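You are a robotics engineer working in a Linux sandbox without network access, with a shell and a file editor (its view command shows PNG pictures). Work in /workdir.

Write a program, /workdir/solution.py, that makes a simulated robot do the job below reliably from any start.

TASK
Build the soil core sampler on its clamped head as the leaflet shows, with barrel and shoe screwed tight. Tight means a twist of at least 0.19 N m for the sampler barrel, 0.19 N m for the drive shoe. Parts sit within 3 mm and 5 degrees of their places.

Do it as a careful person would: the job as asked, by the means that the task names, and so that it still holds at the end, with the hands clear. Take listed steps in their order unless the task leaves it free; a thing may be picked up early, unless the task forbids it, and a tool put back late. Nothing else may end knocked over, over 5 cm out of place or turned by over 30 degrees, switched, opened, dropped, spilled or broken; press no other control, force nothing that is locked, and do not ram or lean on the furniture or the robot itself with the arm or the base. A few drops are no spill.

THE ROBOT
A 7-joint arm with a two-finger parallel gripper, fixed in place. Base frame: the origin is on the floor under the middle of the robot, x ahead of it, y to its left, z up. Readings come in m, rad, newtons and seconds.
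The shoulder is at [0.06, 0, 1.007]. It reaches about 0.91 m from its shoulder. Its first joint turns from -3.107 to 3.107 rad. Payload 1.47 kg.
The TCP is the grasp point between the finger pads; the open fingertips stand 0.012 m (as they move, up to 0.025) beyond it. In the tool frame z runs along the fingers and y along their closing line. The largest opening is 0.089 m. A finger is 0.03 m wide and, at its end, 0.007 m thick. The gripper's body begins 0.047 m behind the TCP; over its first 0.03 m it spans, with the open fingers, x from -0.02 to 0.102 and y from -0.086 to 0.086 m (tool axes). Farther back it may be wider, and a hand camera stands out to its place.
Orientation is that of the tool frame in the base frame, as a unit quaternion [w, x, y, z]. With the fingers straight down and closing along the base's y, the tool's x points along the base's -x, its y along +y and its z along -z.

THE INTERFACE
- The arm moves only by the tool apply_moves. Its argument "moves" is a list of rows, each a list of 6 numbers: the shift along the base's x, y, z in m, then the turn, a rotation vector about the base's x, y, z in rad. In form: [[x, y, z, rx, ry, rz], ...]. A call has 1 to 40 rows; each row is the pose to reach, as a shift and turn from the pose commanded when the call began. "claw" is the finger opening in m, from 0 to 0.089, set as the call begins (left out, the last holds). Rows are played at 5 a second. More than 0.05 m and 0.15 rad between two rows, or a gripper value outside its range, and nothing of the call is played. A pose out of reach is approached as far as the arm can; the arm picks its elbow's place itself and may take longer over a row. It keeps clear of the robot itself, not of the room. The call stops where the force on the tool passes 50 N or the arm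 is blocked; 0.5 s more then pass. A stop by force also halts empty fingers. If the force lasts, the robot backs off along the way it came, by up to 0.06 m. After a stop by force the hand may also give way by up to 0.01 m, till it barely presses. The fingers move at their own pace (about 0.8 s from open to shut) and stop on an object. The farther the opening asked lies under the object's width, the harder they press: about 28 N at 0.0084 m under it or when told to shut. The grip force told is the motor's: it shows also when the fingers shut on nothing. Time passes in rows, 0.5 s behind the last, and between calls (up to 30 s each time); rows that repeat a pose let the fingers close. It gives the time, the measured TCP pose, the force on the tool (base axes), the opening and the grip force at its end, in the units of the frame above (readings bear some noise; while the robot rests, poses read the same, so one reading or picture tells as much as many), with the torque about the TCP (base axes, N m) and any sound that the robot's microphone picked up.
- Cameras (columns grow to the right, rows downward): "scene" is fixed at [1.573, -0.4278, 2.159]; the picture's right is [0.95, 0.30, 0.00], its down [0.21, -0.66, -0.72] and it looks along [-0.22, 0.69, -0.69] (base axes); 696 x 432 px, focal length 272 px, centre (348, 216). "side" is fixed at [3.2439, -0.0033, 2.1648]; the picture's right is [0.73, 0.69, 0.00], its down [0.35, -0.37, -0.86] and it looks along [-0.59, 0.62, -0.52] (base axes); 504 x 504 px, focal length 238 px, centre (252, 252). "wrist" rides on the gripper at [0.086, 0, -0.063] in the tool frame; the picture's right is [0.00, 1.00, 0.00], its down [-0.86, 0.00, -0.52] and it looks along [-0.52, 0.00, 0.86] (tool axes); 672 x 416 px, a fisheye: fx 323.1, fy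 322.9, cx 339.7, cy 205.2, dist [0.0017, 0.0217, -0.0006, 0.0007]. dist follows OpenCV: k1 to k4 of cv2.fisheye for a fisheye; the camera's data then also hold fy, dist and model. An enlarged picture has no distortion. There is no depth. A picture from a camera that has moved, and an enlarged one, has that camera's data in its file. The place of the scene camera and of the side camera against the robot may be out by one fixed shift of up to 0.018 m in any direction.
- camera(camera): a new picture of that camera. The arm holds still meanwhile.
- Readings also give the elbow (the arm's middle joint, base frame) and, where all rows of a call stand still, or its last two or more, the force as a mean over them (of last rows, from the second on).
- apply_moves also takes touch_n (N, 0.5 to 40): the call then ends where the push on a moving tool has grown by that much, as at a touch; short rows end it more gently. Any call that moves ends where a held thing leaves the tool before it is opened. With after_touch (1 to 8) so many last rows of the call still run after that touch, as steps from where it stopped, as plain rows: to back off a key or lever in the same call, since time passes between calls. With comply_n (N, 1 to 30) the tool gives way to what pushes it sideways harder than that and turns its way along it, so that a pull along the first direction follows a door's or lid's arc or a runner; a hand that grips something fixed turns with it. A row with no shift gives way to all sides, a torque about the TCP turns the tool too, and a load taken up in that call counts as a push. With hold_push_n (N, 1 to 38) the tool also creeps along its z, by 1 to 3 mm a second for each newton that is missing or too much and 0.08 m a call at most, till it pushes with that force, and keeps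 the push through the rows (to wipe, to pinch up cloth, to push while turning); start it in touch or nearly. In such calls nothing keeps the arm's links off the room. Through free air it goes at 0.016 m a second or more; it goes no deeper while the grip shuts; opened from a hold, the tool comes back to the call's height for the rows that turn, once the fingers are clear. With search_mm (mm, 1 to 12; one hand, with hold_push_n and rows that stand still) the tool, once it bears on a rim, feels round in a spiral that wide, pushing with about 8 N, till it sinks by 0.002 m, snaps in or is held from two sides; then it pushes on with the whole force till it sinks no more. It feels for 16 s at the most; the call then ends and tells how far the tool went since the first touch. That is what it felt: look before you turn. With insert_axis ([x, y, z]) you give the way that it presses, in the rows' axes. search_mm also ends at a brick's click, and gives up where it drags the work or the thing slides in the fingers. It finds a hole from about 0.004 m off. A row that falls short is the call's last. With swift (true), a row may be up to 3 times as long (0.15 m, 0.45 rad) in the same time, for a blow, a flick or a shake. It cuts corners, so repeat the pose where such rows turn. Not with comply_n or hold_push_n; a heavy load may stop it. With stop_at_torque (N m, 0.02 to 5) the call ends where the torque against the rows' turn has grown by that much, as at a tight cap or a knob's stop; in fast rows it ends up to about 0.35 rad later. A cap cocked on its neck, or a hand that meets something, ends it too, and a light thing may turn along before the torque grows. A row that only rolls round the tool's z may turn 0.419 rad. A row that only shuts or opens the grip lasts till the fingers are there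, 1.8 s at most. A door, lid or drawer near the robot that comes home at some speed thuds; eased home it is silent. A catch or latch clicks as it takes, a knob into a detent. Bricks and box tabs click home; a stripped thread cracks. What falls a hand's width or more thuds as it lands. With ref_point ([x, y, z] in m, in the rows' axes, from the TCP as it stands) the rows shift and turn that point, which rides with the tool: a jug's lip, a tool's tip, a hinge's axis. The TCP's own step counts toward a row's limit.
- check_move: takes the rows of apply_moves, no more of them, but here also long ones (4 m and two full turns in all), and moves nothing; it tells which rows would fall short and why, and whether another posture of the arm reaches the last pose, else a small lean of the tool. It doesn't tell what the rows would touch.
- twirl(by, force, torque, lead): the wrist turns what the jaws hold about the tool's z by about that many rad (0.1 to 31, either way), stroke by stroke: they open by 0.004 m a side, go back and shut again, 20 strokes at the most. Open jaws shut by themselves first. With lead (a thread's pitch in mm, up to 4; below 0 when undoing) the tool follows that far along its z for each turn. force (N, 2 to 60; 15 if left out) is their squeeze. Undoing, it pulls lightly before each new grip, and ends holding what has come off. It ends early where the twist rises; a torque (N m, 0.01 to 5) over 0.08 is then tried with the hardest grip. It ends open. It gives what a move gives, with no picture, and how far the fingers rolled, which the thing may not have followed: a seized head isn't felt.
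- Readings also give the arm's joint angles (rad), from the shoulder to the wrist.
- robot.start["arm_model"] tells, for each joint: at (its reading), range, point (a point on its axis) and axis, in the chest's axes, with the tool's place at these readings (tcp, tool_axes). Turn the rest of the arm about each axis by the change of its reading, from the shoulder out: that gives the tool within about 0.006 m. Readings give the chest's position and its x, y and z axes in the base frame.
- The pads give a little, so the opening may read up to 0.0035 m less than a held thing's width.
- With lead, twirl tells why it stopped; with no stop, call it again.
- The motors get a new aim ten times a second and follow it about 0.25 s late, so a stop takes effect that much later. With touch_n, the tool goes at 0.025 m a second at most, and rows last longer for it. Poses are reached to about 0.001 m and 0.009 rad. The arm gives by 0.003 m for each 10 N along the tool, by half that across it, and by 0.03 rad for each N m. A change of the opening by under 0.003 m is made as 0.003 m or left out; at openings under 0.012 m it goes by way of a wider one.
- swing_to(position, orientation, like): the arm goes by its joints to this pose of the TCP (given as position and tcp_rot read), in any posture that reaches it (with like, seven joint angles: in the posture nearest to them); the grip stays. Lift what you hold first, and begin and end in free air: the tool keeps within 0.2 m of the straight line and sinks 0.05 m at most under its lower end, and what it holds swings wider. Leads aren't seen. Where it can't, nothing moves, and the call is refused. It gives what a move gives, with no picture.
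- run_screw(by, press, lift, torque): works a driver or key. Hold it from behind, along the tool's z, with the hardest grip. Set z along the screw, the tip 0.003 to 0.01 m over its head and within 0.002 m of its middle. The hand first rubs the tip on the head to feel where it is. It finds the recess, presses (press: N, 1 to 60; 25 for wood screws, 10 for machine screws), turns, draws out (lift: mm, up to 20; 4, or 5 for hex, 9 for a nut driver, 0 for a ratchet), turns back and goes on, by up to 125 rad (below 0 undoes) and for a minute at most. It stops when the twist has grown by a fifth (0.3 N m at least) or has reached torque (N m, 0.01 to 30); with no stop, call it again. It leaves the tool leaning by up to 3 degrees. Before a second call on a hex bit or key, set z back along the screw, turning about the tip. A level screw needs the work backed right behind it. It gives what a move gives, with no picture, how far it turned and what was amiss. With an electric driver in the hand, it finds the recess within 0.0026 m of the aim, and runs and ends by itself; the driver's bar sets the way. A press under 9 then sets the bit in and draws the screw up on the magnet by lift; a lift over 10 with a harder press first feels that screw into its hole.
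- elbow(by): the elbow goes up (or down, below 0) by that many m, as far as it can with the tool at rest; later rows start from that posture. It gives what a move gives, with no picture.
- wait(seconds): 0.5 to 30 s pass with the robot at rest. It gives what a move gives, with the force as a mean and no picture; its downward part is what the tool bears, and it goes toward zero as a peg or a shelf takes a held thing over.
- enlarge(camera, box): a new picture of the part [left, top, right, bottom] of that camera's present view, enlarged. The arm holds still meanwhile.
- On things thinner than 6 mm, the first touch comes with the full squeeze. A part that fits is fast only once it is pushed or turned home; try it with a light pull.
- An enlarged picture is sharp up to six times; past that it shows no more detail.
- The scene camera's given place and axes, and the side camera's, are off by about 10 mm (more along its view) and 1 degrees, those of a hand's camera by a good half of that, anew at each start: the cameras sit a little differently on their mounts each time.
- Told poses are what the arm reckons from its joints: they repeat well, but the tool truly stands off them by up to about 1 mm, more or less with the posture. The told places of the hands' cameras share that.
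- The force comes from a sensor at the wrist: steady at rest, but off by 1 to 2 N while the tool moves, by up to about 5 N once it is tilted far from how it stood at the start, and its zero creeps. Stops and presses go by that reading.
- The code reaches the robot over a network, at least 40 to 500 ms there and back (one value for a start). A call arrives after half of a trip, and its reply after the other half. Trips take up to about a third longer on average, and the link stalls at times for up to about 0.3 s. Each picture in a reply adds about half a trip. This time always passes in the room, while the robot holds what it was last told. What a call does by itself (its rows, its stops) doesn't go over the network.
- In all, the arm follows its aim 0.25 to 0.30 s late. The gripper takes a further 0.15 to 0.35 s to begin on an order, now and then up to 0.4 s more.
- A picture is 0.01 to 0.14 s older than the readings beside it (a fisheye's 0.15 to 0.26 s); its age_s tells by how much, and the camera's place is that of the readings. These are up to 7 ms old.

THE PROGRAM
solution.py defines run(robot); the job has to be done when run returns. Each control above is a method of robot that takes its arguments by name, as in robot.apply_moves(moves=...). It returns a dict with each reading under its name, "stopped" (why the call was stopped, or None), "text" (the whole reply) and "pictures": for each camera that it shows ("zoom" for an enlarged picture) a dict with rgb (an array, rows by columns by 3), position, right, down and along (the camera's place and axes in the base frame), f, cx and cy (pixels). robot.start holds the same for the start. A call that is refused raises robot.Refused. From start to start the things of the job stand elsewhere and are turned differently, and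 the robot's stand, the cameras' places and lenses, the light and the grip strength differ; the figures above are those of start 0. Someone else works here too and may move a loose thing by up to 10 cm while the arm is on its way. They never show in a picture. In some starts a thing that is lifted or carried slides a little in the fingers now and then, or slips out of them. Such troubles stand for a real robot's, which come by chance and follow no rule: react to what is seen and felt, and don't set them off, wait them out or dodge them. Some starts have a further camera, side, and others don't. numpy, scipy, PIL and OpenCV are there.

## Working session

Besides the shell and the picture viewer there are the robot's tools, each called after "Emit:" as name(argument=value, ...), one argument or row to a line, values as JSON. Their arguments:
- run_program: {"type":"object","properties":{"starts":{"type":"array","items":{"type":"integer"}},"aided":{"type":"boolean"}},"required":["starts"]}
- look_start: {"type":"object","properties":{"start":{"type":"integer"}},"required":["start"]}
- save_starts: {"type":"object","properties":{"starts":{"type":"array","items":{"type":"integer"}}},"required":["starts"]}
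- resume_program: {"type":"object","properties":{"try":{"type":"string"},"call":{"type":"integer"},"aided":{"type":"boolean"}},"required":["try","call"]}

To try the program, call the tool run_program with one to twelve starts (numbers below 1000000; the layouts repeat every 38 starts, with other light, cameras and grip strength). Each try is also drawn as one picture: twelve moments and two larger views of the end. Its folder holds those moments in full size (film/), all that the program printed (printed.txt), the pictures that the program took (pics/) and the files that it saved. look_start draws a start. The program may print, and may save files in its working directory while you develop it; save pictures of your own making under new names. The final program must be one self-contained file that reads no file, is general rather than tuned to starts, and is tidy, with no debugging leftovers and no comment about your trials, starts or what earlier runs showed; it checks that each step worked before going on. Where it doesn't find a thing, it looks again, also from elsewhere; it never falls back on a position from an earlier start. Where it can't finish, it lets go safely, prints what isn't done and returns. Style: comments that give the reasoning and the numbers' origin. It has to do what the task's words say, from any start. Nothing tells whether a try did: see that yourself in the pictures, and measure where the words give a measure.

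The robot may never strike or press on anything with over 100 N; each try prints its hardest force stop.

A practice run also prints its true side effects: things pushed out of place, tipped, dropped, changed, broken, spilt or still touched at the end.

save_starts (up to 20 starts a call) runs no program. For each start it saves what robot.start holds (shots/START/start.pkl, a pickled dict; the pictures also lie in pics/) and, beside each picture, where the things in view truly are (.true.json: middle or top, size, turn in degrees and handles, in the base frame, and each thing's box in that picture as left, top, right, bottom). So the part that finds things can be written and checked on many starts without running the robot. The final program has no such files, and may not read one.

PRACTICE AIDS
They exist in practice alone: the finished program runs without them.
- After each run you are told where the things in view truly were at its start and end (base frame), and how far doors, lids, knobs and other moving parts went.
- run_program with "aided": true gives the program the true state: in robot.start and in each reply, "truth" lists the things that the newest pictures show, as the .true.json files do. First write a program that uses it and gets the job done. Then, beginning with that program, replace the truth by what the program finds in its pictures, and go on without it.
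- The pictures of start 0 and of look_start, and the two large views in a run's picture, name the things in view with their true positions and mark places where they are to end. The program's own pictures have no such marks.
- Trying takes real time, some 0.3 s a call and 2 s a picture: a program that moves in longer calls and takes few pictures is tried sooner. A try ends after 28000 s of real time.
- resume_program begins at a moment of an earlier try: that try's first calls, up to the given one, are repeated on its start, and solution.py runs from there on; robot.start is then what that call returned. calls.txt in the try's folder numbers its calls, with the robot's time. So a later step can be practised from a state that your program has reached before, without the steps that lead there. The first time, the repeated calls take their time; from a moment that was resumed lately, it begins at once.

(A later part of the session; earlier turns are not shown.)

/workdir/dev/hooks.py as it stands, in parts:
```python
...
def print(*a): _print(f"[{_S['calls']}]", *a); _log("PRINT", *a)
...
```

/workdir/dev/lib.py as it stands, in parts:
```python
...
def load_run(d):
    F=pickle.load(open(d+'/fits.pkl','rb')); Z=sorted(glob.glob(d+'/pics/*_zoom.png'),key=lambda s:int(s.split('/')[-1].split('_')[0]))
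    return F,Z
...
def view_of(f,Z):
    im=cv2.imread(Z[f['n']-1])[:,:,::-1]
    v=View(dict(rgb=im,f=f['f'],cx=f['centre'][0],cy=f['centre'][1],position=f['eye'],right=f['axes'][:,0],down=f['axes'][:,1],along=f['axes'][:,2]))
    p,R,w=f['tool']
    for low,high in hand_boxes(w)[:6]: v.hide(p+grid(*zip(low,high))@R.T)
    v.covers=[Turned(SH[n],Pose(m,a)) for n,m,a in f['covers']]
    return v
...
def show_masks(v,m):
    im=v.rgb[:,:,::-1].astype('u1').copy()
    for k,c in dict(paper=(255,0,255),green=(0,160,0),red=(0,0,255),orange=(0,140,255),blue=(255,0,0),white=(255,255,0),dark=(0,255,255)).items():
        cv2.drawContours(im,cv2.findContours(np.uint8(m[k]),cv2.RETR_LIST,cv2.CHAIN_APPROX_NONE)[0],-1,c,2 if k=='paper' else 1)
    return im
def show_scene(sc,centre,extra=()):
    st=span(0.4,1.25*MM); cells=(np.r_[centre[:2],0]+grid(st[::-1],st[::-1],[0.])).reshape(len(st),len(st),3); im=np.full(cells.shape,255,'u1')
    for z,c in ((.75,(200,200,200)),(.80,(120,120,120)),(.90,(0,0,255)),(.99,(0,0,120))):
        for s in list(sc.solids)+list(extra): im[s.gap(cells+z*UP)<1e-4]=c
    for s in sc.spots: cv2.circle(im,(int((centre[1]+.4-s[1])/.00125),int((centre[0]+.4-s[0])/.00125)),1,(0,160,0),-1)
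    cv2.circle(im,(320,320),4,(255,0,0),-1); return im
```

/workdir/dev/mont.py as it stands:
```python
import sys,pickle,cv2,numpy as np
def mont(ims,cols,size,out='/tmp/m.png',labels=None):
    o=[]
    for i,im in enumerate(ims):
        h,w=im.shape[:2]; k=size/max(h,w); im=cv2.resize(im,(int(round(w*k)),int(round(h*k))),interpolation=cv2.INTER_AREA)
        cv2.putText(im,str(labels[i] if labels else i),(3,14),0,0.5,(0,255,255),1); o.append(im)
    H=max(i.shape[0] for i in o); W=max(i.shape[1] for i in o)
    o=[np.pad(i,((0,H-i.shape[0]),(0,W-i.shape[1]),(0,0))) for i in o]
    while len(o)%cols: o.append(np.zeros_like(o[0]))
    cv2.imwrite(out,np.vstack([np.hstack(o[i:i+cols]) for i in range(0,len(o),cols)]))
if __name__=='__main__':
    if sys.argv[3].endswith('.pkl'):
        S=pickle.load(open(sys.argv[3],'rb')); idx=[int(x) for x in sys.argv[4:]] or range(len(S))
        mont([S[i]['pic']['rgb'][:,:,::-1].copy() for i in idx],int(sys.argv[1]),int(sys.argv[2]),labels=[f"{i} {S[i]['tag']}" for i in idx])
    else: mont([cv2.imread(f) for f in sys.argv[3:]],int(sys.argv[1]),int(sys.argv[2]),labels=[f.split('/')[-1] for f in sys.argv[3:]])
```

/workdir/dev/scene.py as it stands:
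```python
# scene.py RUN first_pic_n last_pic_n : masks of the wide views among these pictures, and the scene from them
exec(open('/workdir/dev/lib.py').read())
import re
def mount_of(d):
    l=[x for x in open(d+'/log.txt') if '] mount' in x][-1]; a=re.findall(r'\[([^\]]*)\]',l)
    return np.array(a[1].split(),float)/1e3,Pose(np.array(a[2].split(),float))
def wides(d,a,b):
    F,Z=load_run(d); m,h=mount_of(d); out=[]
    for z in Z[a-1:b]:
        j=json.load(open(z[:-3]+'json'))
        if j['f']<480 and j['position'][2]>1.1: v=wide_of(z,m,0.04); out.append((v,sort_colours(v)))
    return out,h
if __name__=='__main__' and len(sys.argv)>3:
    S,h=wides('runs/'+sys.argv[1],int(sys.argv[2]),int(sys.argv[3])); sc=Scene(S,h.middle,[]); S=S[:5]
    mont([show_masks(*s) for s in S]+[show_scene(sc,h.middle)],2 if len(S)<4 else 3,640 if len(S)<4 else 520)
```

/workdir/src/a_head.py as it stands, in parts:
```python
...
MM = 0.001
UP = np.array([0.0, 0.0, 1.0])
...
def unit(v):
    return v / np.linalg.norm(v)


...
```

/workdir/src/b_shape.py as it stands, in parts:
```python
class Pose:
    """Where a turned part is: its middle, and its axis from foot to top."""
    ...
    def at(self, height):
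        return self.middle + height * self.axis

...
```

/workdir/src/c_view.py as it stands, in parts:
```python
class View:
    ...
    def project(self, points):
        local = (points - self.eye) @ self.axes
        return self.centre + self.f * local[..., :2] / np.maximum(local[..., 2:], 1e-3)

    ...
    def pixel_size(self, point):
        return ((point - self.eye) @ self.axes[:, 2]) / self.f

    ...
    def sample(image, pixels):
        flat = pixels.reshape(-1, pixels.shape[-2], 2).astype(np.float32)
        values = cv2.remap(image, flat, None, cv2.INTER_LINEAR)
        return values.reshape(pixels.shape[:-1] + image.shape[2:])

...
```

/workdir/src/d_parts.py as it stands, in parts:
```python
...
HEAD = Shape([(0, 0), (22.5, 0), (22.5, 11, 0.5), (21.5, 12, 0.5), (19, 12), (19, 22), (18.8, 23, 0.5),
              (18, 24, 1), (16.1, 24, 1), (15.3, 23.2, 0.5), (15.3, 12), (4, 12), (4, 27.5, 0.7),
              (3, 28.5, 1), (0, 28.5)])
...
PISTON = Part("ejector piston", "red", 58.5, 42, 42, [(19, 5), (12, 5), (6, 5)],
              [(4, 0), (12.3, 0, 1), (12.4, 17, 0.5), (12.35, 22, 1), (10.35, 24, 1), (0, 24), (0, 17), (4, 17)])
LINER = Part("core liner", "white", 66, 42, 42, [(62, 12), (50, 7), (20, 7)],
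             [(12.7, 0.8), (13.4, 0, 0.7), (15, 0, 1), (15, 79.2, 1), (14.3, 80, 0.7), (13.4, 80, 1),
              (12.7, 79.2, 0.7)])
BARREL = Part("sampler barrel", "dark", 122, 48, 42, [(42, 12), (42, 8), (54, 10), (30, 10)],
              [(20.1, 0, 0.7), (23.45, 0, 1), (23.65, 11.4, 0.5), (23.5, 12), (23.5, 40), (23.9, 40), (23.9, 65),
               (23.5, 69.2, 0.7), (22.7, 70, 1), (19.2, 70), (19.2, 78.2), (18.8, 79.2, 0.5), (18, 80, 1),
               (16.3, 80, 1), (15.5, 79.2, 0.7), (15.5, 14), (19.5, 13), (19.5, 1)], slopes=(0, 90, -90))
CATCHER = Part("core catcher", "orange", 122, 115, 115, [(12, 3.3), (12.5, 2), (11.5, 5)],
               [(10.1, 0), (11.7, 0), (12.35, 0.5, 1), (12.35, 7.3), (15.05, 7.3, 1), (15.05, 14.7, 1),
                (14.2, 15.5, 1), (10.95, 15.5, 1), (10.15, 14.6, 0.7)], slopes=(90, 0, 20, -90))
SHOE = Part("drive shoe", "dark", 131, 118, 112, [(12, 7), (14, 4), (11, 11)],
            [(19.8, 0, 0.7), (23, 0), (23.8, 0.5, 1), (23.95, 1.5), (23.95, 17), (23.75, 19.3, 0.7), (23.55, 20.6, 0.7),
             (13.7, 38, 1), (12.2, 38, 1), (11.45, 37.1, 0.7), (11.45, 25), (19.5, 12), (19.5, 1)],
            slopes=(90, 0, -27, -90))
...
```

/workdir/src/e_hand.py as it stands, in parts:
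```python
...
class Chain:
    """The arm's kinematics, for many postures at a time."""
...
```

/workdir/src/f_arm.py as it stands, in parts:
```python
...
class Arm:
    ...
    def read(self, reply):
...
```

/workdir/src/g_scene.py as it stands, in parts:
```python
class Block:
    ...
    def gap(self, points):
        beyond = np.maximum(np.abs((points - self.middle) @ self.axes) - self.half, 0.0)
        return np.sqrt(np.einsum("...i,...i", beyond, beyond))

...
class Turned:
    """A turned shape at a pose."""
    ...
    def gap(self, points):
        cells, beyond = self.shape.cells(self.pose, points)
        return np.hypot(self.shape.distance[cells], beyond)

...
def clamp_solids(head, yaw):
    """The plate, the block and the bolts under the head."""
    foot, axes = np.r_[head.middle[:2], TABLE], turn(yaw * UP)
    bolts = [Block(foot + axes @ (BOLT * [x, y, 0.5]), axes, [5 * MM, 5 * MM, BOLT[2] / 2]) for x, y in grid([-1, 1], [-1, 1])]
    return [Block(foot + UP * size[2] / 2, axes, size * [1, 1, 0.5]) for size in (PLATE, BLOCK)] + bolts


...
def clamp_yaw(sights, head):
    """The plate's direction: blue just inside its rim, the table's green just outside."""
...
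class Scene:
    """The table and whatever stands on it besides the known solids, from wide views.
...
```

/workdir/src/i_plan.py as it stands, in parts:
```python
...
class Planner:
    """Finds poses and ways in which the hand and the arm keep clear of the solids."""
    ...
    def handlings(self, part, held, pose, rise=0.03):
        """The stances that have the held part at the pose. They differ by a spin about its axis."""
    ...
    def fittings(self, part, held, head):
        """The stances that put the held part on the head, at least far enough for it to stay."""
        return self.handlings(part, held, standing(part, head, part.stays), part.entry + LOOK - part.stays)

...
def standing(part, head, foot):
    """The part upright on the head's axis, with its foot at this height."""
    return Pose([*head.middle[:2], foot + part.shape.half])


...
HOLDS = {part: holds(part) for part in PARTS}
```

```bash
cd /workdir && cat > /tmp/t39.py <<'E'
import sys; sys.argv=sys.argv[:1]
exec(open('/workdir/dev/scene.py').read())
st=pickle.load(open('/workdir/shots/1/start.pkl','rb')); ch=Chain(st)
d='/workdir/runs/017_start39'
S,h=wides(d,32,36); print(len(S),h.middle)
loose={LINER:Pose([.502,.299,.78]),CATCHER:Pose([.491,.384,.748]),BARREL:Pose([.4475,.1965,.764],[-.985,.175,0]),SHOE:Pose([.743,.037,.759])}
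fitted={PISTON:standing(PISTON,h,PISTON.seat)}
cl=clamp_solids(h,clamp_yaw(S,h))
bodies=[Turned(HEAD,h)]+[Turned(p.shape,x) for p,x in {**loose,**fitted}.items()]
sc=Scene(S,h.middle,cl+bodies)
mont([show_masks(*s) for s in S]+[show_scene(sc,h.middle,cl+bodies)],2,640)
pl=Planner(ch,sc.solids+cl+[b for b in bodies if b.shape is not LINER.shape])
for c,held in HOLDS[LINER][:8]:
    print(c,held.middle,held.axis,len(pl.handlings(LINER,held,loose[LINER])),len(pl.fittings(LINER,held,h)))
print([ (type(s).__name__, round(float(s.gap(loose[LINER].at(0.03)[None])[0]),4)) for s in pl.solids])
E
python3 /tmp/t39.py
```

```text
4 [0.556  0.194  0.7843]
0.0 [0.     0.     0.0354] [-0. -0. -1.] 23 22
0.2617993877991494 [-0.0038  0.      0.035 ] [ 0.1736 -0.     -0.9848] 22 22
0.2617993877991494 [0.0038 0.     0.035 ] [-0.1736 -0.     -0.9848] 23 23
0.5235987755982988 [-0.0075  0.      0.034 ] [ 0.342  -0.     -0.9397] 22 22
0.5235987755982988 [0.0075 0.     0.034 ] [-0.342  -0.     -0.9397] 23 24
0.7 [0.     0.     0.0284] [-0. -0. -1.] 23 22
0.7000000000000001 [-0.007   0.      0.0354] [-0. -0. -1.] 23 22
0.7000000000000001 [0.007  0.     0.0354] [-0. -0. -1.] 23 22
[('Block', 0.2003), ('Block', 0.2138), ('Patch', 0.3192), ('Patch', 0.4129), ('Block', 0.07), ('Block', 0.0857), ('Block', 0.0936), ('Block', 0.1648), ('Block', 0.1722), ('Block', 0.0848), ('Block', 0.0984), ('Turned', 0.0962), ('Turned', 0.0887), ('Turned', 0.0955), ('Turned', 0.3334), ('Turned', 0.1054)]
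```

View /tmp/m.png

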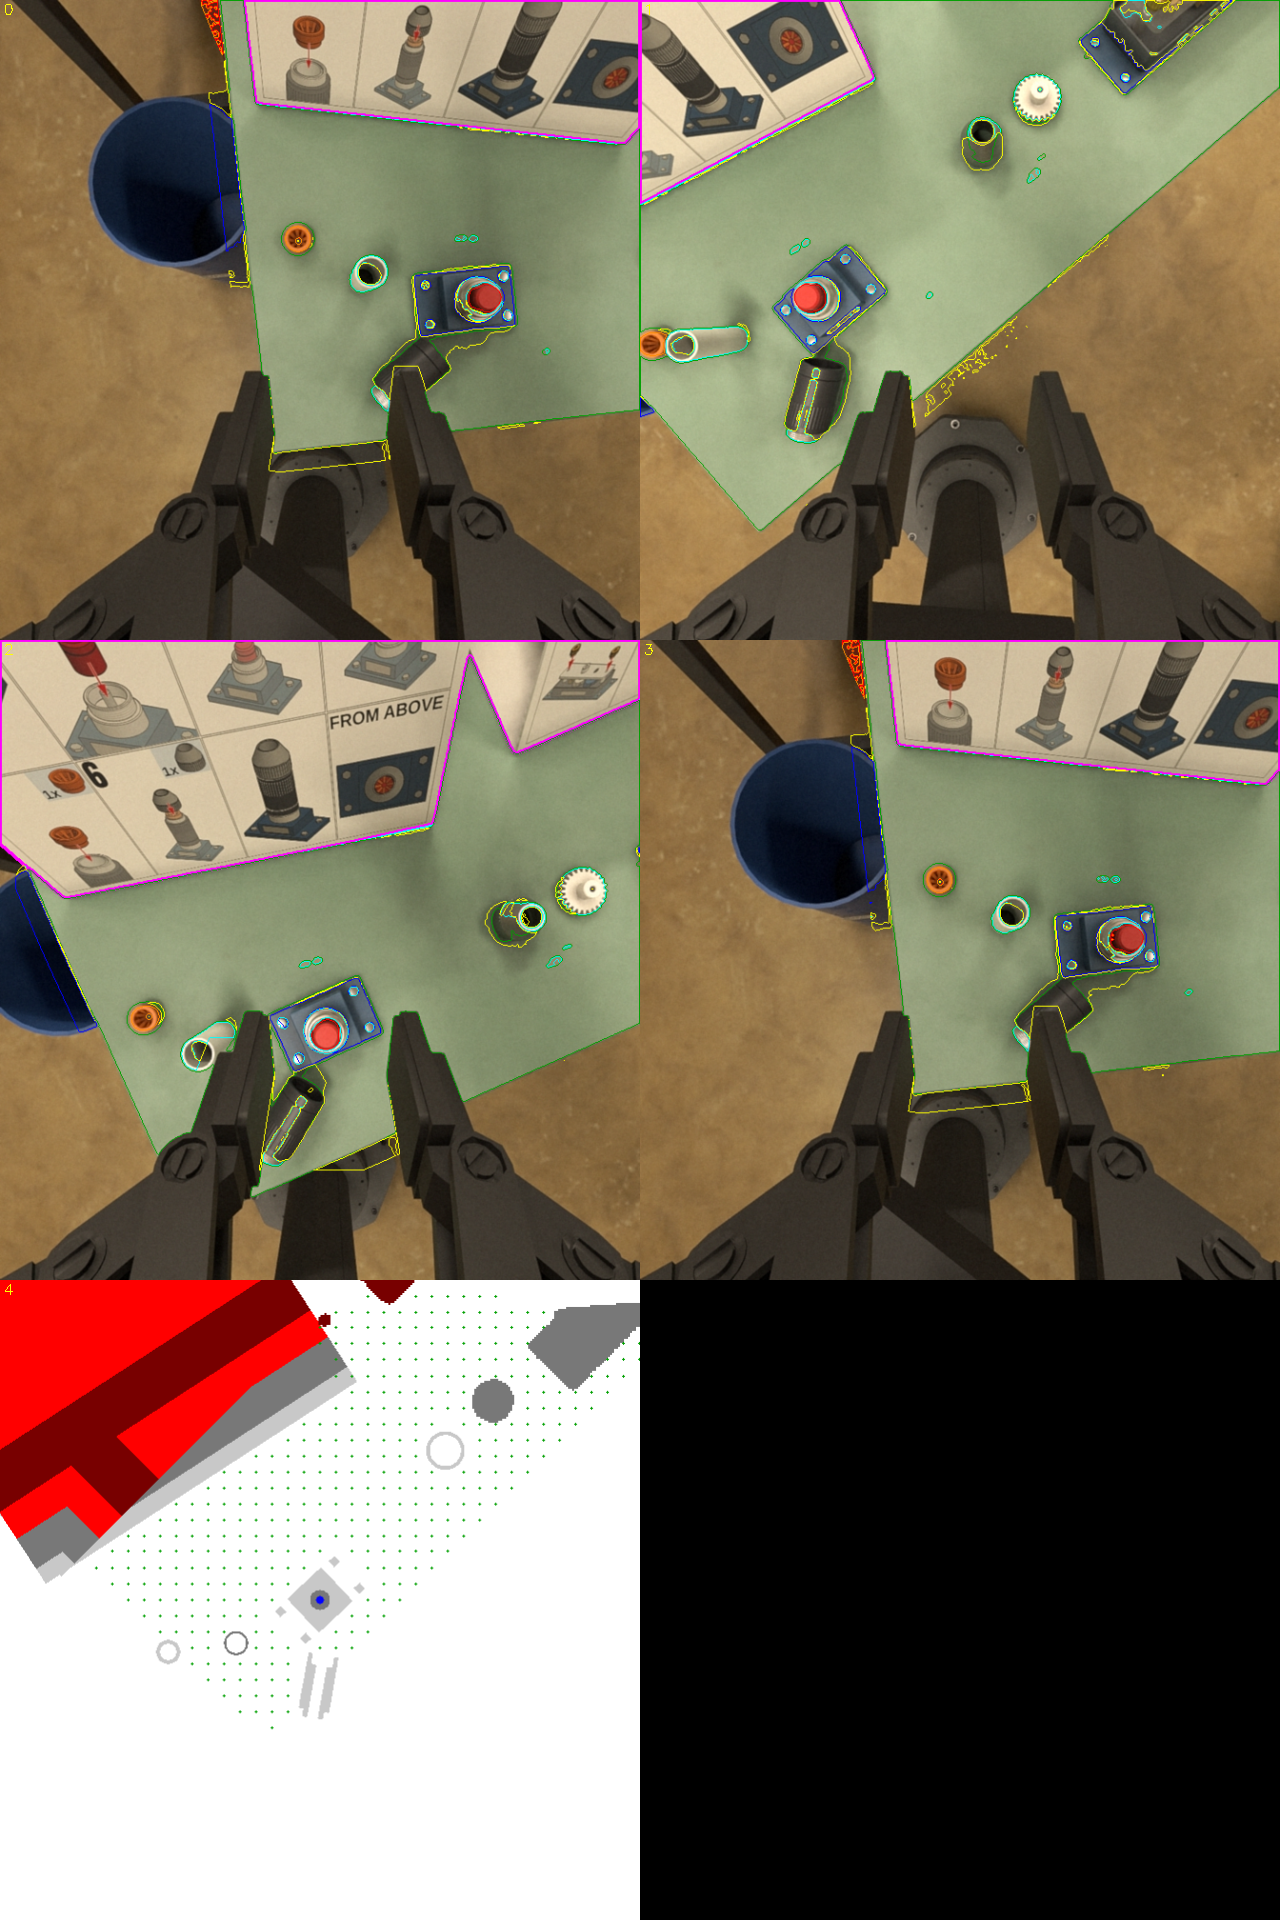

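```bash
cd /workdir && grep "core liner sup" runs/017_start39/log.txt | head; echo; grep -h "spot core liner" runs/01[5-7]*/log.txt | cut -c1-170 | head -60
```

```text
[ 35   37.6] fit pic16 fit_on_table<fit_either_way<spot core liner sup 0.89 [0.5019 0.2994 0.7801] [-0.    -0.002  1.   ] moved [0.1 0.3 0.1] n 273 true-err [ 0.9 -0.6  0.1] tilt 0
[ 35   37.6] fit pic16 fit_on_table<fit_either_way<spot core liner sup 0.95 [0.5018 0.2994 0.7801] [ 0.002  0.002 -1.   ] moved [0.  0.3 0.1] n 206 true-err [ 0.8 -0.6  0.1] tilt 0

[ 34   42.1] fit pic15 fit_on_table<fit_either_way<spot core liner sup 0.87 [0.6385 0.2836 0.7801] [-0.003 -0.001  1.   ] moved [-0.4 -0.3  0.1] n 275 true-err [ 1.5 -0.4
[ 34   42.1] fit pic15 fit_on_table<fit_either_way<spot core liner sup 0.87 [0.6382 0.2837 0.7801] [ 0.004  0.001 -1.   ] moved [ 0.1 -0.3  0.1] n 197 true-err [ 1.2 -0.3
[ 34   41.5] fit pic15 fit_on_table<fit_either_way<spot core liner sup 0.87 [0.6381 0.2836 0.7801] [-0.002 -0.001  1.   ] moved [-0.3 -0.1  0.1] n 275 true-err [ 1.1 -0.4
[ 34   41.5] fit pic15 fit_on_table<fit_either_way<spot core liner sup 0.86 [0.6378 0.2836 0.7801] [ 0.003  0.001 -1.   ] moved [ 0.2 -0.1  0.1] n 197 true-err [ 0.8 -0.4
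[ 33   50.4] fit pic14 fit_on_table<fit_either_way<spot core liner sup 0.74 [0.5923 0.1646 0.7801] [-0.003  0.     1.   ] moved [0.1 0.  0.1] n 275 true-err [ 0.3 -1.4  0
[ 33   50.4] fit pic14 fit_on_table<fit_either_way<spot core liner sup 0.66 [0.592  0.1648 0.78  ] [ 0.003 -0.001 -1.   ] moved [-0.2  0.2 -0. ] n 199 true-err [-0.  -1.2
[ 34   40.8] fit pic15 fit_on_table<fit_either_way<spot core liner sup 0.97 [0.5095 0.4039 0.7801] [-0.002 -0.     1.   ] moved [ 0.3 -0.1  0.1] n 265 true-err [-0.5 -0.1
[ 34   40.8] fit pic15 fit_on_table<fit_either_way<spot core liner sup 0.98 [0.5094 0.4039 0.78  ] [ 0.003  0.    -1.   ] moved [ 0.2 -0.2  0. ] n 208 true-err [-0.6 -0.1
[ 33   43.5] fit pic14 fit_on_table<fit_either_way<spot core liner sup 0.84 [0.5496 0.2694 0.7801] [-0.001  0.     1.   ] moved [-0.3 -0.1  0.1] n 275 true-err [-0.4 -0.6
[ 33   43.5] fit pic14 fit_on_table<fit_either_way<spot core liner sup 0.82 [0.5494 0.2696 0.78  ] [ 0.002 -0.001 -1.   ] moved [-0.4  0.2  0. ] n 197 true-err [-0.6 -0.4
[ 35   37.6] fit pic16 fit_on_table<fit_either_way<spot core liner sup 0.89 [0.5019 0.2994 0.7801] [-0.    -0.002  1.   ] moved [0.1 0.3 0.1] n 273 true-err [ 0.9 -0.6  0
[ 35   37.6] fit pic16 fit_on_table<fit_either_way<spot core liner sup 0.95 [0.5018 0.2994 0.7801] [ 0.002  0.002 -1.   ] moved [0.  0.3 0.1] n 206 true-err [ 0.8 -0.6  0
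[ 37   55.3] fit pic17 fit_on_table<fit_either_way<spot core liner sup 0.98 [0.3857 0.4312 0.7801] [-0.002 -0.002  1.   ] moved [-0.1  0.1  0.1] n 271 true-err [ 0.7 -0.8
[ 37   55.3] fit pic17 fit_on_table<fit_either_way<spot core liner sup 0.98 [0.3857 0.4312 0.7801] [ 0.002  0.003 -1.   ] moved [-0.1  0.   0.1] n 208 true-err [ 0.7 -0.8
[ 33   40.0] fit pic14 fit_on_table<fit_either_way<spot core liner sup 0.83 [0.7048 0.257  0.78  ] [-0.007  0.001  1.   ] moved [0.2 0.1 0. ] n 275 true-err [ 0.8 -1.   0
[ 33   40.0] fit pic14 fit_on_table<fit_either_way<spot core liner sup 0.75 [0.7043 0.2573 0.78  ] [ 0.006 -0.002 -1.   ] moved [-0.3  0.4 -0. ] n 209 true-err [ 0.3 -0.7
[ 39   44.8] fit pic18 fit_on_table<fit_either_way<spot core liner sup 0.53 [0.3096 0.4189 0.78  ] [-0.014 -0.002  1.   ] moved [ 0.4  0.4 -0. ] n 275 true-err [ 8.6  6.9
[ 39   44.8] fit pic18 fit_on_table<fit_either_way<spot core liner sup 0.56 [0.3096 0.4188 0.78  ] [ 0.017  0.002 -1.   ] moved [ 0.4  0.4 -0. ] n 202 true-err [ 8.6  6.8
[111  143.5] fit pic53 fit_on_table<fit_either_way<spot core liner sup 0.16 [0.6035 0.4353 0.78  ] [0.005 0.001 1.   ] moved [-0.1 -0.   0. ] n 275 true-err [302.5  23.3 
[111  143.5] fit pic53 fit_on_table<fit_either_way<spot core liner sup 0.19 [0.6088 0.4328 0.78  ] [ 0.003  0.001 -1.   ] moved [ 0.4 -0.1  0. ] n 200 true-err [307.8  20
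[137  170.7] fit pic60 fit_on_table<fit_either_way<spot core liner sup 0.54 [0.3096 0.4191 0.78  ] [-0.014 -0.002  1.   ] moved [ 0.3  0.  -0. ] n 275 true-err [ 8.6  7.1
[137  170.7] fit pic60 fit_on_table<fit_either_way<spot core liner sup 0.55 [0.3096 0.4191 0.78  ] [ 0.017  0.003 -1.   ] moved [ 0.3  0.  -0. ] n 202 true-err [ 8.6  7.1
[155  196.2] fit pic69 fit_on_table<fit_either_way<spot core liner sup 0.51 [0.3092 0.4187 0.78  ] [-0.013 -0.002  1.   ] moved [ 0.3  0.4 -0. ] n 275 true-err [ 8.2  6.7
[155  196.2] fit pic69 fit_on_table<fit_either_way<spot core liner sup 0.51 [0.3092 0.4187 0.78  ] [ 0.015  0.001 -1.   ] moved [ 0.4  0.4 -0. ] n 202 true-err [ 8.2  6.7
[164  208.4] fit pic74 fit_on_table<fit_either_way<spot core liner sup 0.22 [0.605 0.434 0.78 ] [-0.002 -0.     1.   ] moved [ 0.5 -0.1 -0. ] n 275 true-err [304.  22.  -
[164  208.4] fit pic74 fit_on_table<fit_either_way<spot core liner sup 0.17 [0.6087 0.4323 0.78  ] [-0.005 -0.    -1.   ] moved [ 0.2 -0.2  0. ] n 200 true-err [307.7  20
[174  221.3] fit pic79 fit_on_table<fit_either_way<spot core liner sup 0.51 [0.3092 0.419  0.78  ] [-0.014 -0.003  1.   ] moved [ 0. -0. -0.] n 275 true-err [ 8.2  7.  -0
[174  221.3] fit pic79 fit_on_table<fit_either_way<spot core liner sup 0.52 [0.3093 0.4189 0.78  ] [ 0.016  0.002 -1.   ] moved [ 0.1 -0.1 -0. ] n 202 true-err [ 8.3  6.9
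[191  247.2] fit pic87 fit_on_table<fit_either_way<spot core liner sup 0.52 [0.3092 0.419  0.78  ] [-0.013 -0.002  1.   ] moved [ 0.  -0.3 -0. ] n 275 true-err [ 8.2  7. 
[191  247.2] fit pic87 fit_on_table<fit_either_way<spot core liner sup 0.51 [0.3093 0.419  0.78  ] [ 0.015  0.002 -1.   ] moved [ 0.1 -0.3 -0. ] n 202 true-err [ 8.3  7. 
[ 37   42.7] fit pic17 fit_on_table<fit_either_way<spot core liner sup 0.88 [0.5999 0.1444 0.78  ] [-0.005  0.002  1.   ] moved [-0.2  0.2 -0. ] n 275 true-err [ 0.9 -0.6
[ 37   42.7] fit pic17 fit_on_table<fit_either_way<spot core liner sup 0.78 [0.5996 0.1449 0.7799] [ 0.005 -0.002 -1.   ] moved [-0.5 -0.2 -0.1] n 207 true-err [ 0.6 -0.1
[ 34   44.9] fit pic15 fit_on_table<fit_either_way<spot core liner sup 0.86 [0.6378 0.2836 0.7801] [-0.001 -0.001  1.   ] moved [-0.6 -0.4  0.1] n 275 true-err [ 0.8 -0.4
[ 34   44.9] fit pic15 fit_on_table<fit_either_way<spot core liner sup 0.86 [0.6375 0.2836 0.78  ] [ 0.002  0.001 -1.   ] moved [-0.1 -0.3  0. ] n 197 true-err [ 0.5 -0.4
[ 35   44.0] fit pic16 fit_on_table<fit_either_way<spot core liner sup 0.99 [0.3622 0.3044 0.7801] [0.001 0.002 1.   ] moved [-0.2  0.1  0.1] n 273 true-err [-0.8 -1.6  0
[ 35   44.0] fit pic16 fit_on_table<fit_either_way<spot core liner sup 0.97 [0.3623 0.3045 0.78  ] [-0.002 -0.002 -1.   ] moved [-0.1  0.2 -0. ] n 202 true-err [-0.7 -1.5
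[117  155.0] fit pic51 fit_on_table<fit_either_way<spot core liner sup 0.25 [0.4264 0.383  0.78  ] [ 0.    -0.012  1.   ] moved [-0.2 -0.3 -0. ] n 271 true-err [-8.6 23. 
[117  155.0] fit pic51 fit_on_table<fit_either_way<spot core liner sup 0.29 [0.4264 0.383  0.78  ] [-0.001  0.012 -1.   ] moved [-0.2 -0.3 -0. ] n 206 true-err [-8.6 23. 
[118  155.0] fit pic52 fit_on_table<fit_either_way<spot core liner sup 0.08 [0.4298 0.3408 0.78  ] [-0.001  0.     1.   ] moved [0.1 0.4 0. ] n 273 true-err [ -5.2 -19.2 
[118  155.0] fit pic52 fit_on_table<fit_either_way<spot core liner sup 0.05 [0.4296 0.3413 0.78  ] [ 0.001 -0.001 -1.   ] moved [-0.1  0.9 -0. ] n 204 true-err [ -5.4 -18
[125  163.9] fit pic57 fit_on_table<fit_either_way<spot core liner sup 0.12 [0.4472 0.3509 0.78  ] [0.002 0.001 1.   ] moved [-0.1 -0.1 -0. ] n 275 true-err [12.2 -9.1 25
[125  163.9] fit pic57 fit_on_table<fit_either_way<spot core liner sup 0.13 [0.4474 0.3504 0.78  ] [-0.003  0.001 -1.   ] moved [ 0.1 -0.7 -0. ] n 205 true-err [12.4 -9.6
[139  187.8] fit pic66 fit_on_table<fit_either_way<spot core liner sup 0.78 [0.4343 0.3601 0.755 ] [-0.099  0.995 -0.01 ] moved [ 0.3  0.2 -0. ] n 215 true-err [-0.7  0.1
[139  187.8] fit pic66 fit_on_table<fit_either_way<spot core liner sup 0.84 [0.4343 0.3594 0.7549] [ 0.099 -0.995  0.009] moved [ 0.3 -0.5 -0.1] n 275 true-err [-0.7 -0.6
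[168  256.3] fit pic75 fit_on_table<fit_either_way<spot core liner sup 0.17 [0.572  0.1471 0.78  ] [0.001 0.001 1.   ] moved [-0.1 -0.8  0. ] n 275 
[168  256.3] fit pic75 fit_on_table<fit_either_way<spot core liner sup 0.23 [0.5722 0.1469 0.78  ] [-0.001 -0.001 -1.   ] moved [ 0. -1.  0.] n 209 
[ 37   40.9] fit pic16 fit_on_table<fit_either_way<spot core liner sup 0.90 [0.4417 0.3655 0.7801] [ 0.001 -0.     1.   ] moved [-0.1  0.   0.1] n 275 true-err [-0.3 -1.5
[ 37   40.9] fit pic16 fit_on_table<fit_either_way<spot core liner sup 0.95 [0.4418 0.3656 0.78  ] [-0.002 -0.001 -1.   ] moved [-0.1  0.2  0. ] n 202 true-err [-0.2 -1.4
[110  153.6] fit pic38 fit_on_table<fit_either_way<spot core liner sup 0.23 [0.4568 0.4185 0.78  ] [-0.008  0.012  1.   ] moved [ 0.2 -0.2  0. ] n 269 true-err [-6.2 24.5
[110  153.6] fit pic38 fit_on_table<fit_either_way<spot core liner sup 0.28 [0.4569 0.4185 0.78  ] [ 0.007 -0.013 -1.   ] moved [ 0.3 -0.1  0. ] n 208 true-err [-6.1 24.5
[ 34   43.8] fit pic15 fit_on_table<fit_either_way<spot core liner sup 0.89 [0.4886 0.5339 0.7801] [-0.002 -0.004  1.   ] moved [-0.3 -0.5  0.1] n 276 true-err [0.6 0.9 0
[ 34   43.8] fit pic15 fit_on_table<fit_either_way<spot core liner sup 0.86 [0.4885 0.5337 0.78  ] [ 0.002  0.004 -1.   ] moved [0.3 0.1 0. ] n 200 true-err [0.5 0.7 0. ]
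[ 34   37.2] fit pic15 fit_on_table<fit_either_way<spot core liner sup 0.89 [0.5219 0.472  0.7801] [-0.005 -0.002  1.   ] moved [ 0.1 -0.1  0.1] n 275 true-err [ 1.9 -1. 
[ 34   37.2] fit pic15 fit_on_table<fit_either_way<spot core liner sup 0.87 [0.5217 0.4719 0.7801] [ 0.006  0.003 -1.   ] moved [-0.1 -0.2  0.1] n 203 true-err [ 1.7 -1.1
[ 34   36.8] fit pic15 fit_on_table<fit_either_way<spot core liner sup 0.92 [0.2727 0.3196 0.7802] [-0.001 -0.003  1.   ] moved [0.6 0.3 0.2] n 275 true-err [ 0.7 -0.4  0
[ 34   36.8] fit pic15 fit_on_table<fit_either_way<spot core liner sup 0.91 [0.2728 0.3196 0.7801] [-0.001  0.002 -1.   ] moved [-0.1  0.3  0.1] n 202 true-err [ 0.8 -0.4
```

```bash
cd /workdir && ls runs/017_start56 runs/017_start56/film | head -40; cat runs/017_start56/printed.txt; grep -h "core liner sup" runs/017_start56/log.txt | cut -c1-200 | tail -22; echo; cat runs/017_start53/printed.txt;  grep -h "core liner sup" runs/017_start53/log.txt | cut -c1-200 | tail -8
```

```text
runs/017_start56:
calls.txt
film
film.png
fits.pkl
log.txt
pics
printed.txt
solution.py

runs/017_start56/film:
00_0s.png
01_24s.png
02_46s.png
03_75s.png
04_99s.png
05_132s.png
06_169s.png
07_214s.png
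08_271s.png
09_396s.png
10_489s.png
11_605s.png
[74] ejector piston: in place
[147] core liner: in place
[206] sampler barrel: in place
[239] core catcher: in place
[293] drive shoe: in place
t=605.0 calls=295 pics=89 cpu=50
[ 37   40.9] fit pic16 fit_on_table<fit_either_way<spot core liner sup 0.90 [0.4417 0.3655 0.7801] [ 0.001 -0.     1.   ] moved [-0.1  0.   0.1] n 275 true-err [-0.3 -1.5  0.1] tilt 0
[ 37   40.9] fit pic16 fit_on_table<fit_either_way<spot core liner sup 0.95 [0.4418 0.3656 0.78  ] [-0.002 -0.001 -1.   ] moved [-0.1  0.2  0. ] n 202 true-err [-0.2 -1.4  0. ] tilt 0
[ 90  124.3] fit pic33 fit_on_table<look_on_table<pick core liner sup 0.89 [0.4417 0.3652 0.7798] [ 0.002  0.004 -1.   ] moved [-0.1 -0.4 -0.2] n 199 true-err [-0.3 -1.8 -0.2] tilt 0
[ 93  128.1] fit pic34 fit_on_table<look_on_table<pick core liner sup 0.74 [0.4414 0.3645 0.7798] [ 0.002  0.003 -1.   ] moved [-0.3  0.1 -0. ] n 190 true-err [-0.6 -2.5 -0.2] tilt 0
[ 97  132.1] fit pic35 look_in_hand<pick<bring core liner sup 0.78 [0.4415 0.3649 0.7973] [ 0.001  0.003 -1.   ] moved [ 0.5  0.3 -0.7] n 125 true-err [-0.5 -2.1 -0.7] tilt 0
[ 97  132.1] fit pic35 look_in_hand<pick<bring core liner sup 0.51 [0.4437 0.3674 0.7909] [-0.015 -0.013 -1.   ] moved [-0.2 -0.1 -0.1] n 126 true-err [ 1.7  0.4 -7.1] tilt 0
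[102  142.7] fit pic36 look_in_hand<put_down<bring core liner sup 0.72 [0.465  0.3936 0.7862] [-0.497  0.868  0.003] moved [-0.   0.1 -0. ] n 128 true-err [-0.  -1.4  0.2] tilt 90
[102  142.7] fit pic36 look_in_hand<put_down<bring core liner sup 0.56 [0.4633 0.3965 0.7855] [-0.497  0.868  0.01 ] moved [ 0.4 -0.6  0.4] n 127 true-err [-1.7  1.5 -0.5] tilt 90
[110  153.6] fit pic38 fit_on_table<fit_either_way<spot core liner sup 0.23 [0.4568 0.4185 0.78  ] [-0.008  0.012  1.   ] moved [ 0.2 -0.2  0. ] n 269 true-err [-6.2 24.5 25. ] tilt 90
[110  153.6] fit pic38 fit_on_table<fit_either_way<spot core liner sup 0.28 [0.4569 0.4185 0.78  ] [ 0.007 -0.013 -1.   ] moved [ 0.3 -0.1  0. ] n 208 true-err [-6.1 24.5 25. ] tilt 90
[125  178.6] fit pic44 fit_on_table<look_on_table<pick core liner sup 0.84 [0.4625 0.3933 0.7551] [-0.508  0.861  0.001] moved [ 0.1  0.3 -0.2] n 267 true-err [-0.5 -0.7  0.1] tilt 90
[128  182.6] fit pic45 fit_on_table<look_on_table<pick core liner sup 0.89 [0.463  0.3936 0.7551] [-0.507  0.862 -0.002] moved [ 0.4  0.3 -0. ] n 232 true-err [-0.  -0.4  0.1] tilt 90
[132  186.6] fit pic46 look_in_hand<pick<bring core liner sup 0.79 [0.463  0.3929 0.7727] [-0.508  0.861 -0.033] moved [ 0.2 -0.2 -0.7] n 196 true-err [-1.  -0.1 -0.3] tilt 90
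[132  186.6] fit pic46 look_in_hand<pick<bring core liner sup 0.39 [0.4644 0.3904 0.7661] [-0.493  0.835 -0.245] moved [-0.2  0.4  0.4] n 158 true-err [ 0.4 -2.6 -6.9] tilt 90
[136  195.2] fit pic47 look_in_hand<put_on<bring core liner sup 0.77 [0.6253 0.3339 0.881 ] [-0.002  0.009  1.   ] moved [-0.1  0.3  0.1] n 190 true-err [-0.7 -0.1  1. ] tilt 178
[136  195.2] fit pic47 look_in_hand<put_on<bring core liner sup 0.84 [0.6249 0.335  0.88  ] [0.001 0.003 1.   ] moved [ 0.4 -0.3  0.3] n 201 true-err [-1.1  1.   0. ] tilt 178
[140  198.4] fit pic49 look_in_hand<line_up<put_on core liner sup 0.86 [0.6261 0.3337 0.8491] [0.001 0.002 1.   ] moved [ 0.1 -0.2  0. ] n 200 true-err [-0.9  0.7  0.1] tilt 178
[143  204.0] fit pic50 look_in_hand<push_on<put_on core liner sup 0.79 [0.6257 0.3347 0.8224] [ 0.007 -0.009  1.   ] moved [-0.  -0.1  0. ] n 177 true-err [-1.3  0.7 -0.6] tilt 177
[143  204.0] fit pic50 look_in_hand<push_on<put_on core liner sup 0.64 [0.623  0.3394 0.8235] [-0.001  0.003  1.   ] moved [-0.  -0.1  0.1] n 172 true-err [-4.   5.4  0.5] tilt 177
[147  209.7] fit pic51 look_on_head<drive_home<advance core liner sup 0.89 [0.6253 0.335  0.8217] [ 0.001 -0.001  1.   ] moved [-0.1 -0.2  0. ] n 235 true-err [-0.7 -1.  -0.3] tilt 180
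[175  257.7] fit pic59 look_at_stack<put_on<bring core liner sup 0.00 [0.6253 0.335  0.822 ] [0. 0. 1.] moved [0. 0. 0.] n 1 true-err [-0.7 -1.   0. ] tilt 180

[82] ejector piston: in place
[110] core liner: it has left the fingers
[206] core liner: in place
[294] sampler barrel: in place
[320] core catcher: it has left the fingers
[367] core catcher: in place
[414] drive shoe: in place
t=783.3 calls=416 pics=156 cpu=145
[191  296.2] fit pic85 look_in_hand<put_on<bring core liner sup 0.72 [0.519  0.2995 0.8816] [ 0.004 -0.     1.   ] moved [-0. -0. -0.] n 202 true-err [-1.  -0.5 -0.4] tilt 180
[191  296.2] fit pic85 look_in_hand<put_on<bring core liner sup 0.72 [0.519  0.2995 0.8816] [ 0.004 -0.     1.   ] moved [-0. -0. -0.] n 202 true-err [-1.  -0.5 -0.4] tilt 180
[198  302.2] fit pic87 look_in_hand<line_up<put_on core liner sup 0.77 [0.5194 0.3006 0.8505] [-0.004 -0.003  1.   ] moved [ 0.1 -0.   0. ] n 201 true-err [-0.6 -0.4  0.5] tilt 180
[198  302.2] fit pic87 look_in_hand<line_up<put_on core liner sup 0.77 [0.5192 0.3004 0.8503] [-0.004 -0.004  1.   ] moved [1.5 0.8 0.8] n 203 true-err [-0.8 -0.6  0.3] tilt 180
[202  310.4] fit pic88 look_in_hand<push_on<put_on core liner sup 0.79 [0.5196 0.3003 0.8223] [0.01  0.006 1.   ] moved [0.2 0.  0.4] n 174 true-err [-0.4 -0.7  0.3] tilt 179
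[202  310.4] fit pic88 look_in_hand<push_on<put_on core liner sup 0.55 [0.5164 0.2987 0.8207] [0.04  0.02  0.999] moved [ 0.5  0.4 -0.3] n 186 true-err [-3.6 -2.3 -1.3] tilt 179
[206  315.3] fit pic89 look_on_head<drive_home<advance core liner sup 0.92 [0.5195 0.2999 0.8222] [0.003 0.001 1.   ] moved [ 0.3 -0.   0.5] n 249 true-err [-0.5 -1.1  0.2] tilt 180
[264  411.8] fit pic120 look_at_stack<put_on<bring core liner sup 0.72 [0.5198 0.3003 0.822 ] [0. 0. 1.] moved [0.4 0.4 0. ] n 75 true-err [-0.2 -0.7  0. ] tilt 180
```

```bash
cd /workdir; python3 -c "
import json,glob
f=glob.glob('shots/1/pics/*wrist*.true.json')+glob.glob('shots/1/pics/*scene*.true.json'); print(f); print(json.dumps(json.load(open(f[-1])))[:2500])"
```

```text
['shots/1/pics/000_wrist.true.json', 'shots/1/pics/000_scene.true.json']
{"time_s": 0.0, "things": [{"name": "ejector piston", "centre": [0.619, 0.224, 0.752], "size": [0.025, 0.025, 0.024], "yaw": 3.0, "tilt": 0, "foot_top_z": [0.74, 0.764], "box": [210, 307, 220, 319]}, {"name": "core liner", "centre": [0.501, 0.3, 0.78], "size": [0.03, 0.03, 0.08], "yaw": -12.0, "tilt": 0, "foot_top_z": [0.74, 0.82], "box": [168, 278, 183, 307]}, {"name": "core catcher", "centre": [0.491, 0.384, 0.748], "size": [0.03, 0.03, 0.016], "yaw": 179.0, "tilt": 0, "foot_top_z": [0.74, 0.755]}, {"name": "sampler barrel", "centre": [0.446, 0.197, 0.763], "size": [0.047, 0.047, 0.08], "yaw": 169.0, "tilt": 90, "foot_top_z": [0.74, 0.787], "box": [129, 310, 166, 329]}, {"name": "drive shoe", "centre": [0.742, 0.038, 0.759], "size": [0.047, 0.047, 0.038], "yaw": -100.0, "tilt": 0, "foot_top_z": [0.74, 0.778], "box": [246, 340, 267, 363]}]}
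```

```bash
cd /workdir && cat > /tmp/le.py <<'E'
exec(open('/workdir/dev/lib.py').read())
ims=[]
for r in (56,53,38,40,47,66):
    F,Z=load_run(f'/workdir/runs/017_start{r}')
    for who in ('look_in_hand<line_up','look_on_head'):
        f=[f for f in F if f['name']=='core liner' and f['who'].startswith(who)][-1]
        v=view_of(f,Z); top=Pose(f['middle'],f['axis']).at(0.04); c=v.project(top); h=int(0.019/v.pixel_size(top))
        im=cv2.getRectSubPix(v.rgb[:,:,::-1].astype('u1').copy(),(2*h,2*h),tuple(map(float,c)))
        im=cv2.resize(im,(400,400),interpolation=cv2.INTER_CUBIC); cv2.putText(im,f"{r} tilt {f['truth']['tilt']} px {v.pixel_size(top)*1e3:.2f}",(20,20),0,.6,(0,255,255),2); ims.append(im)
mont(ims,4,400)
E
python3 /tmp/le.py
```

```text
(no output)
```

View /tmp/m.png

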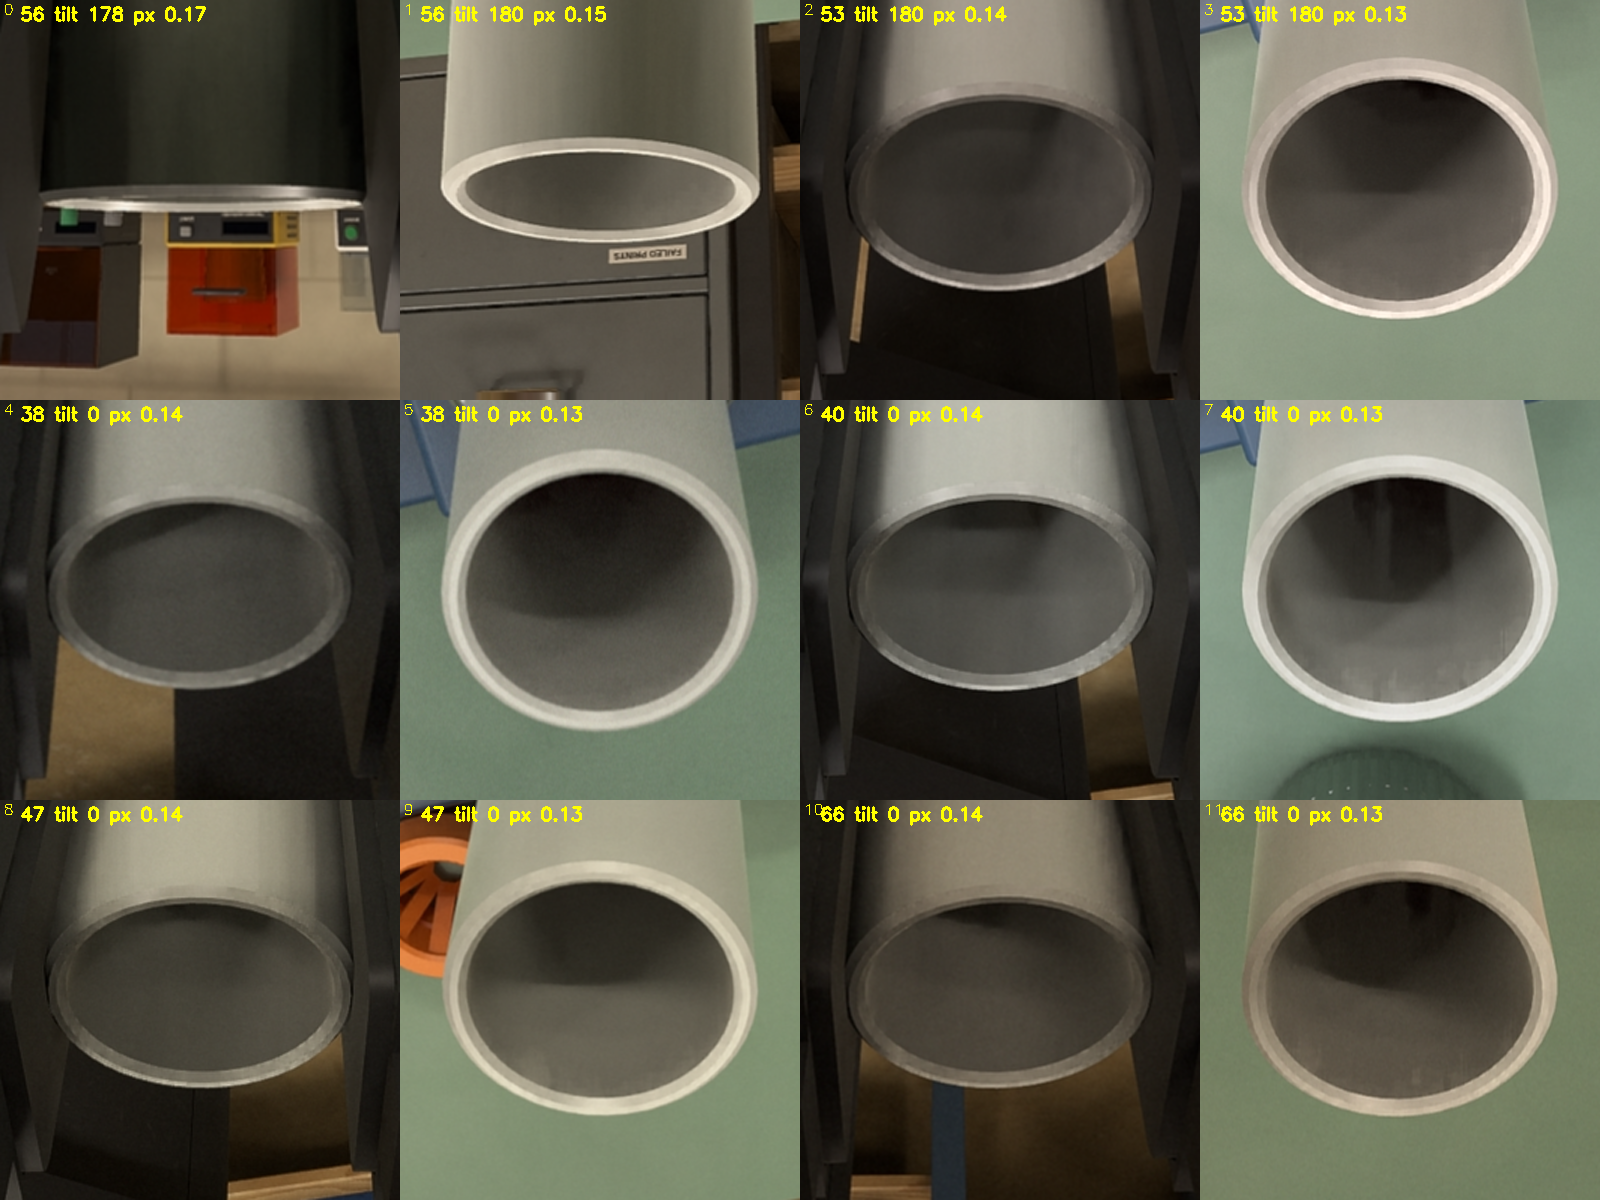

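```bash
cd /workdir && cat > /tmp/le2.py <<'E'
exec(open('/workdir/dev/lib.py').read())
ims=[]
for r in (56,53,38,40,47,66,67,8):
    F,Z=load_run(f'/workdir/runs/017_start{r}')
    f=[f for f in F if f['name']=='core liner' and f['who'].startswith('look_on_head')][-1]
    v=view_of(f,Z); pose=Pose(f['middle'],f['axis']); top=pose.at(0.04)
    u=unit((v.eye-top)*[1,1,0]); w=np.cross(UP,u)
    t=np.linspace(-np.pi,np.pi,900); rr=np.linspace(17,11,150)*MM
    P=top+rr[:,None,None]*(np.cos(t)[:,None]*u+np.sin(t)[:,None]*w)
    im=v.sample(v.rgb,v.project(P))[:,:,::-1]; g=im.mean(2,keepdims=True)
    im=np.clip((im-80)*1.7,0,255).astype('u1').copy()
    for x in (13,14,15): cv2.line(im,(0,int((17-x)*25)),(25,int((17-x)*25)),(0,0,255),1)
    cv2.putText(im,f"{r} tilt {f['truth']['tilt']}",(40,20),0,.6,(0,255,255),2); ims.append(im)
cv2.imwrite('/tmp/m.png',np.vstack(ims))
E
python3 /tmp/le2.py
```

```text
(no output)
```

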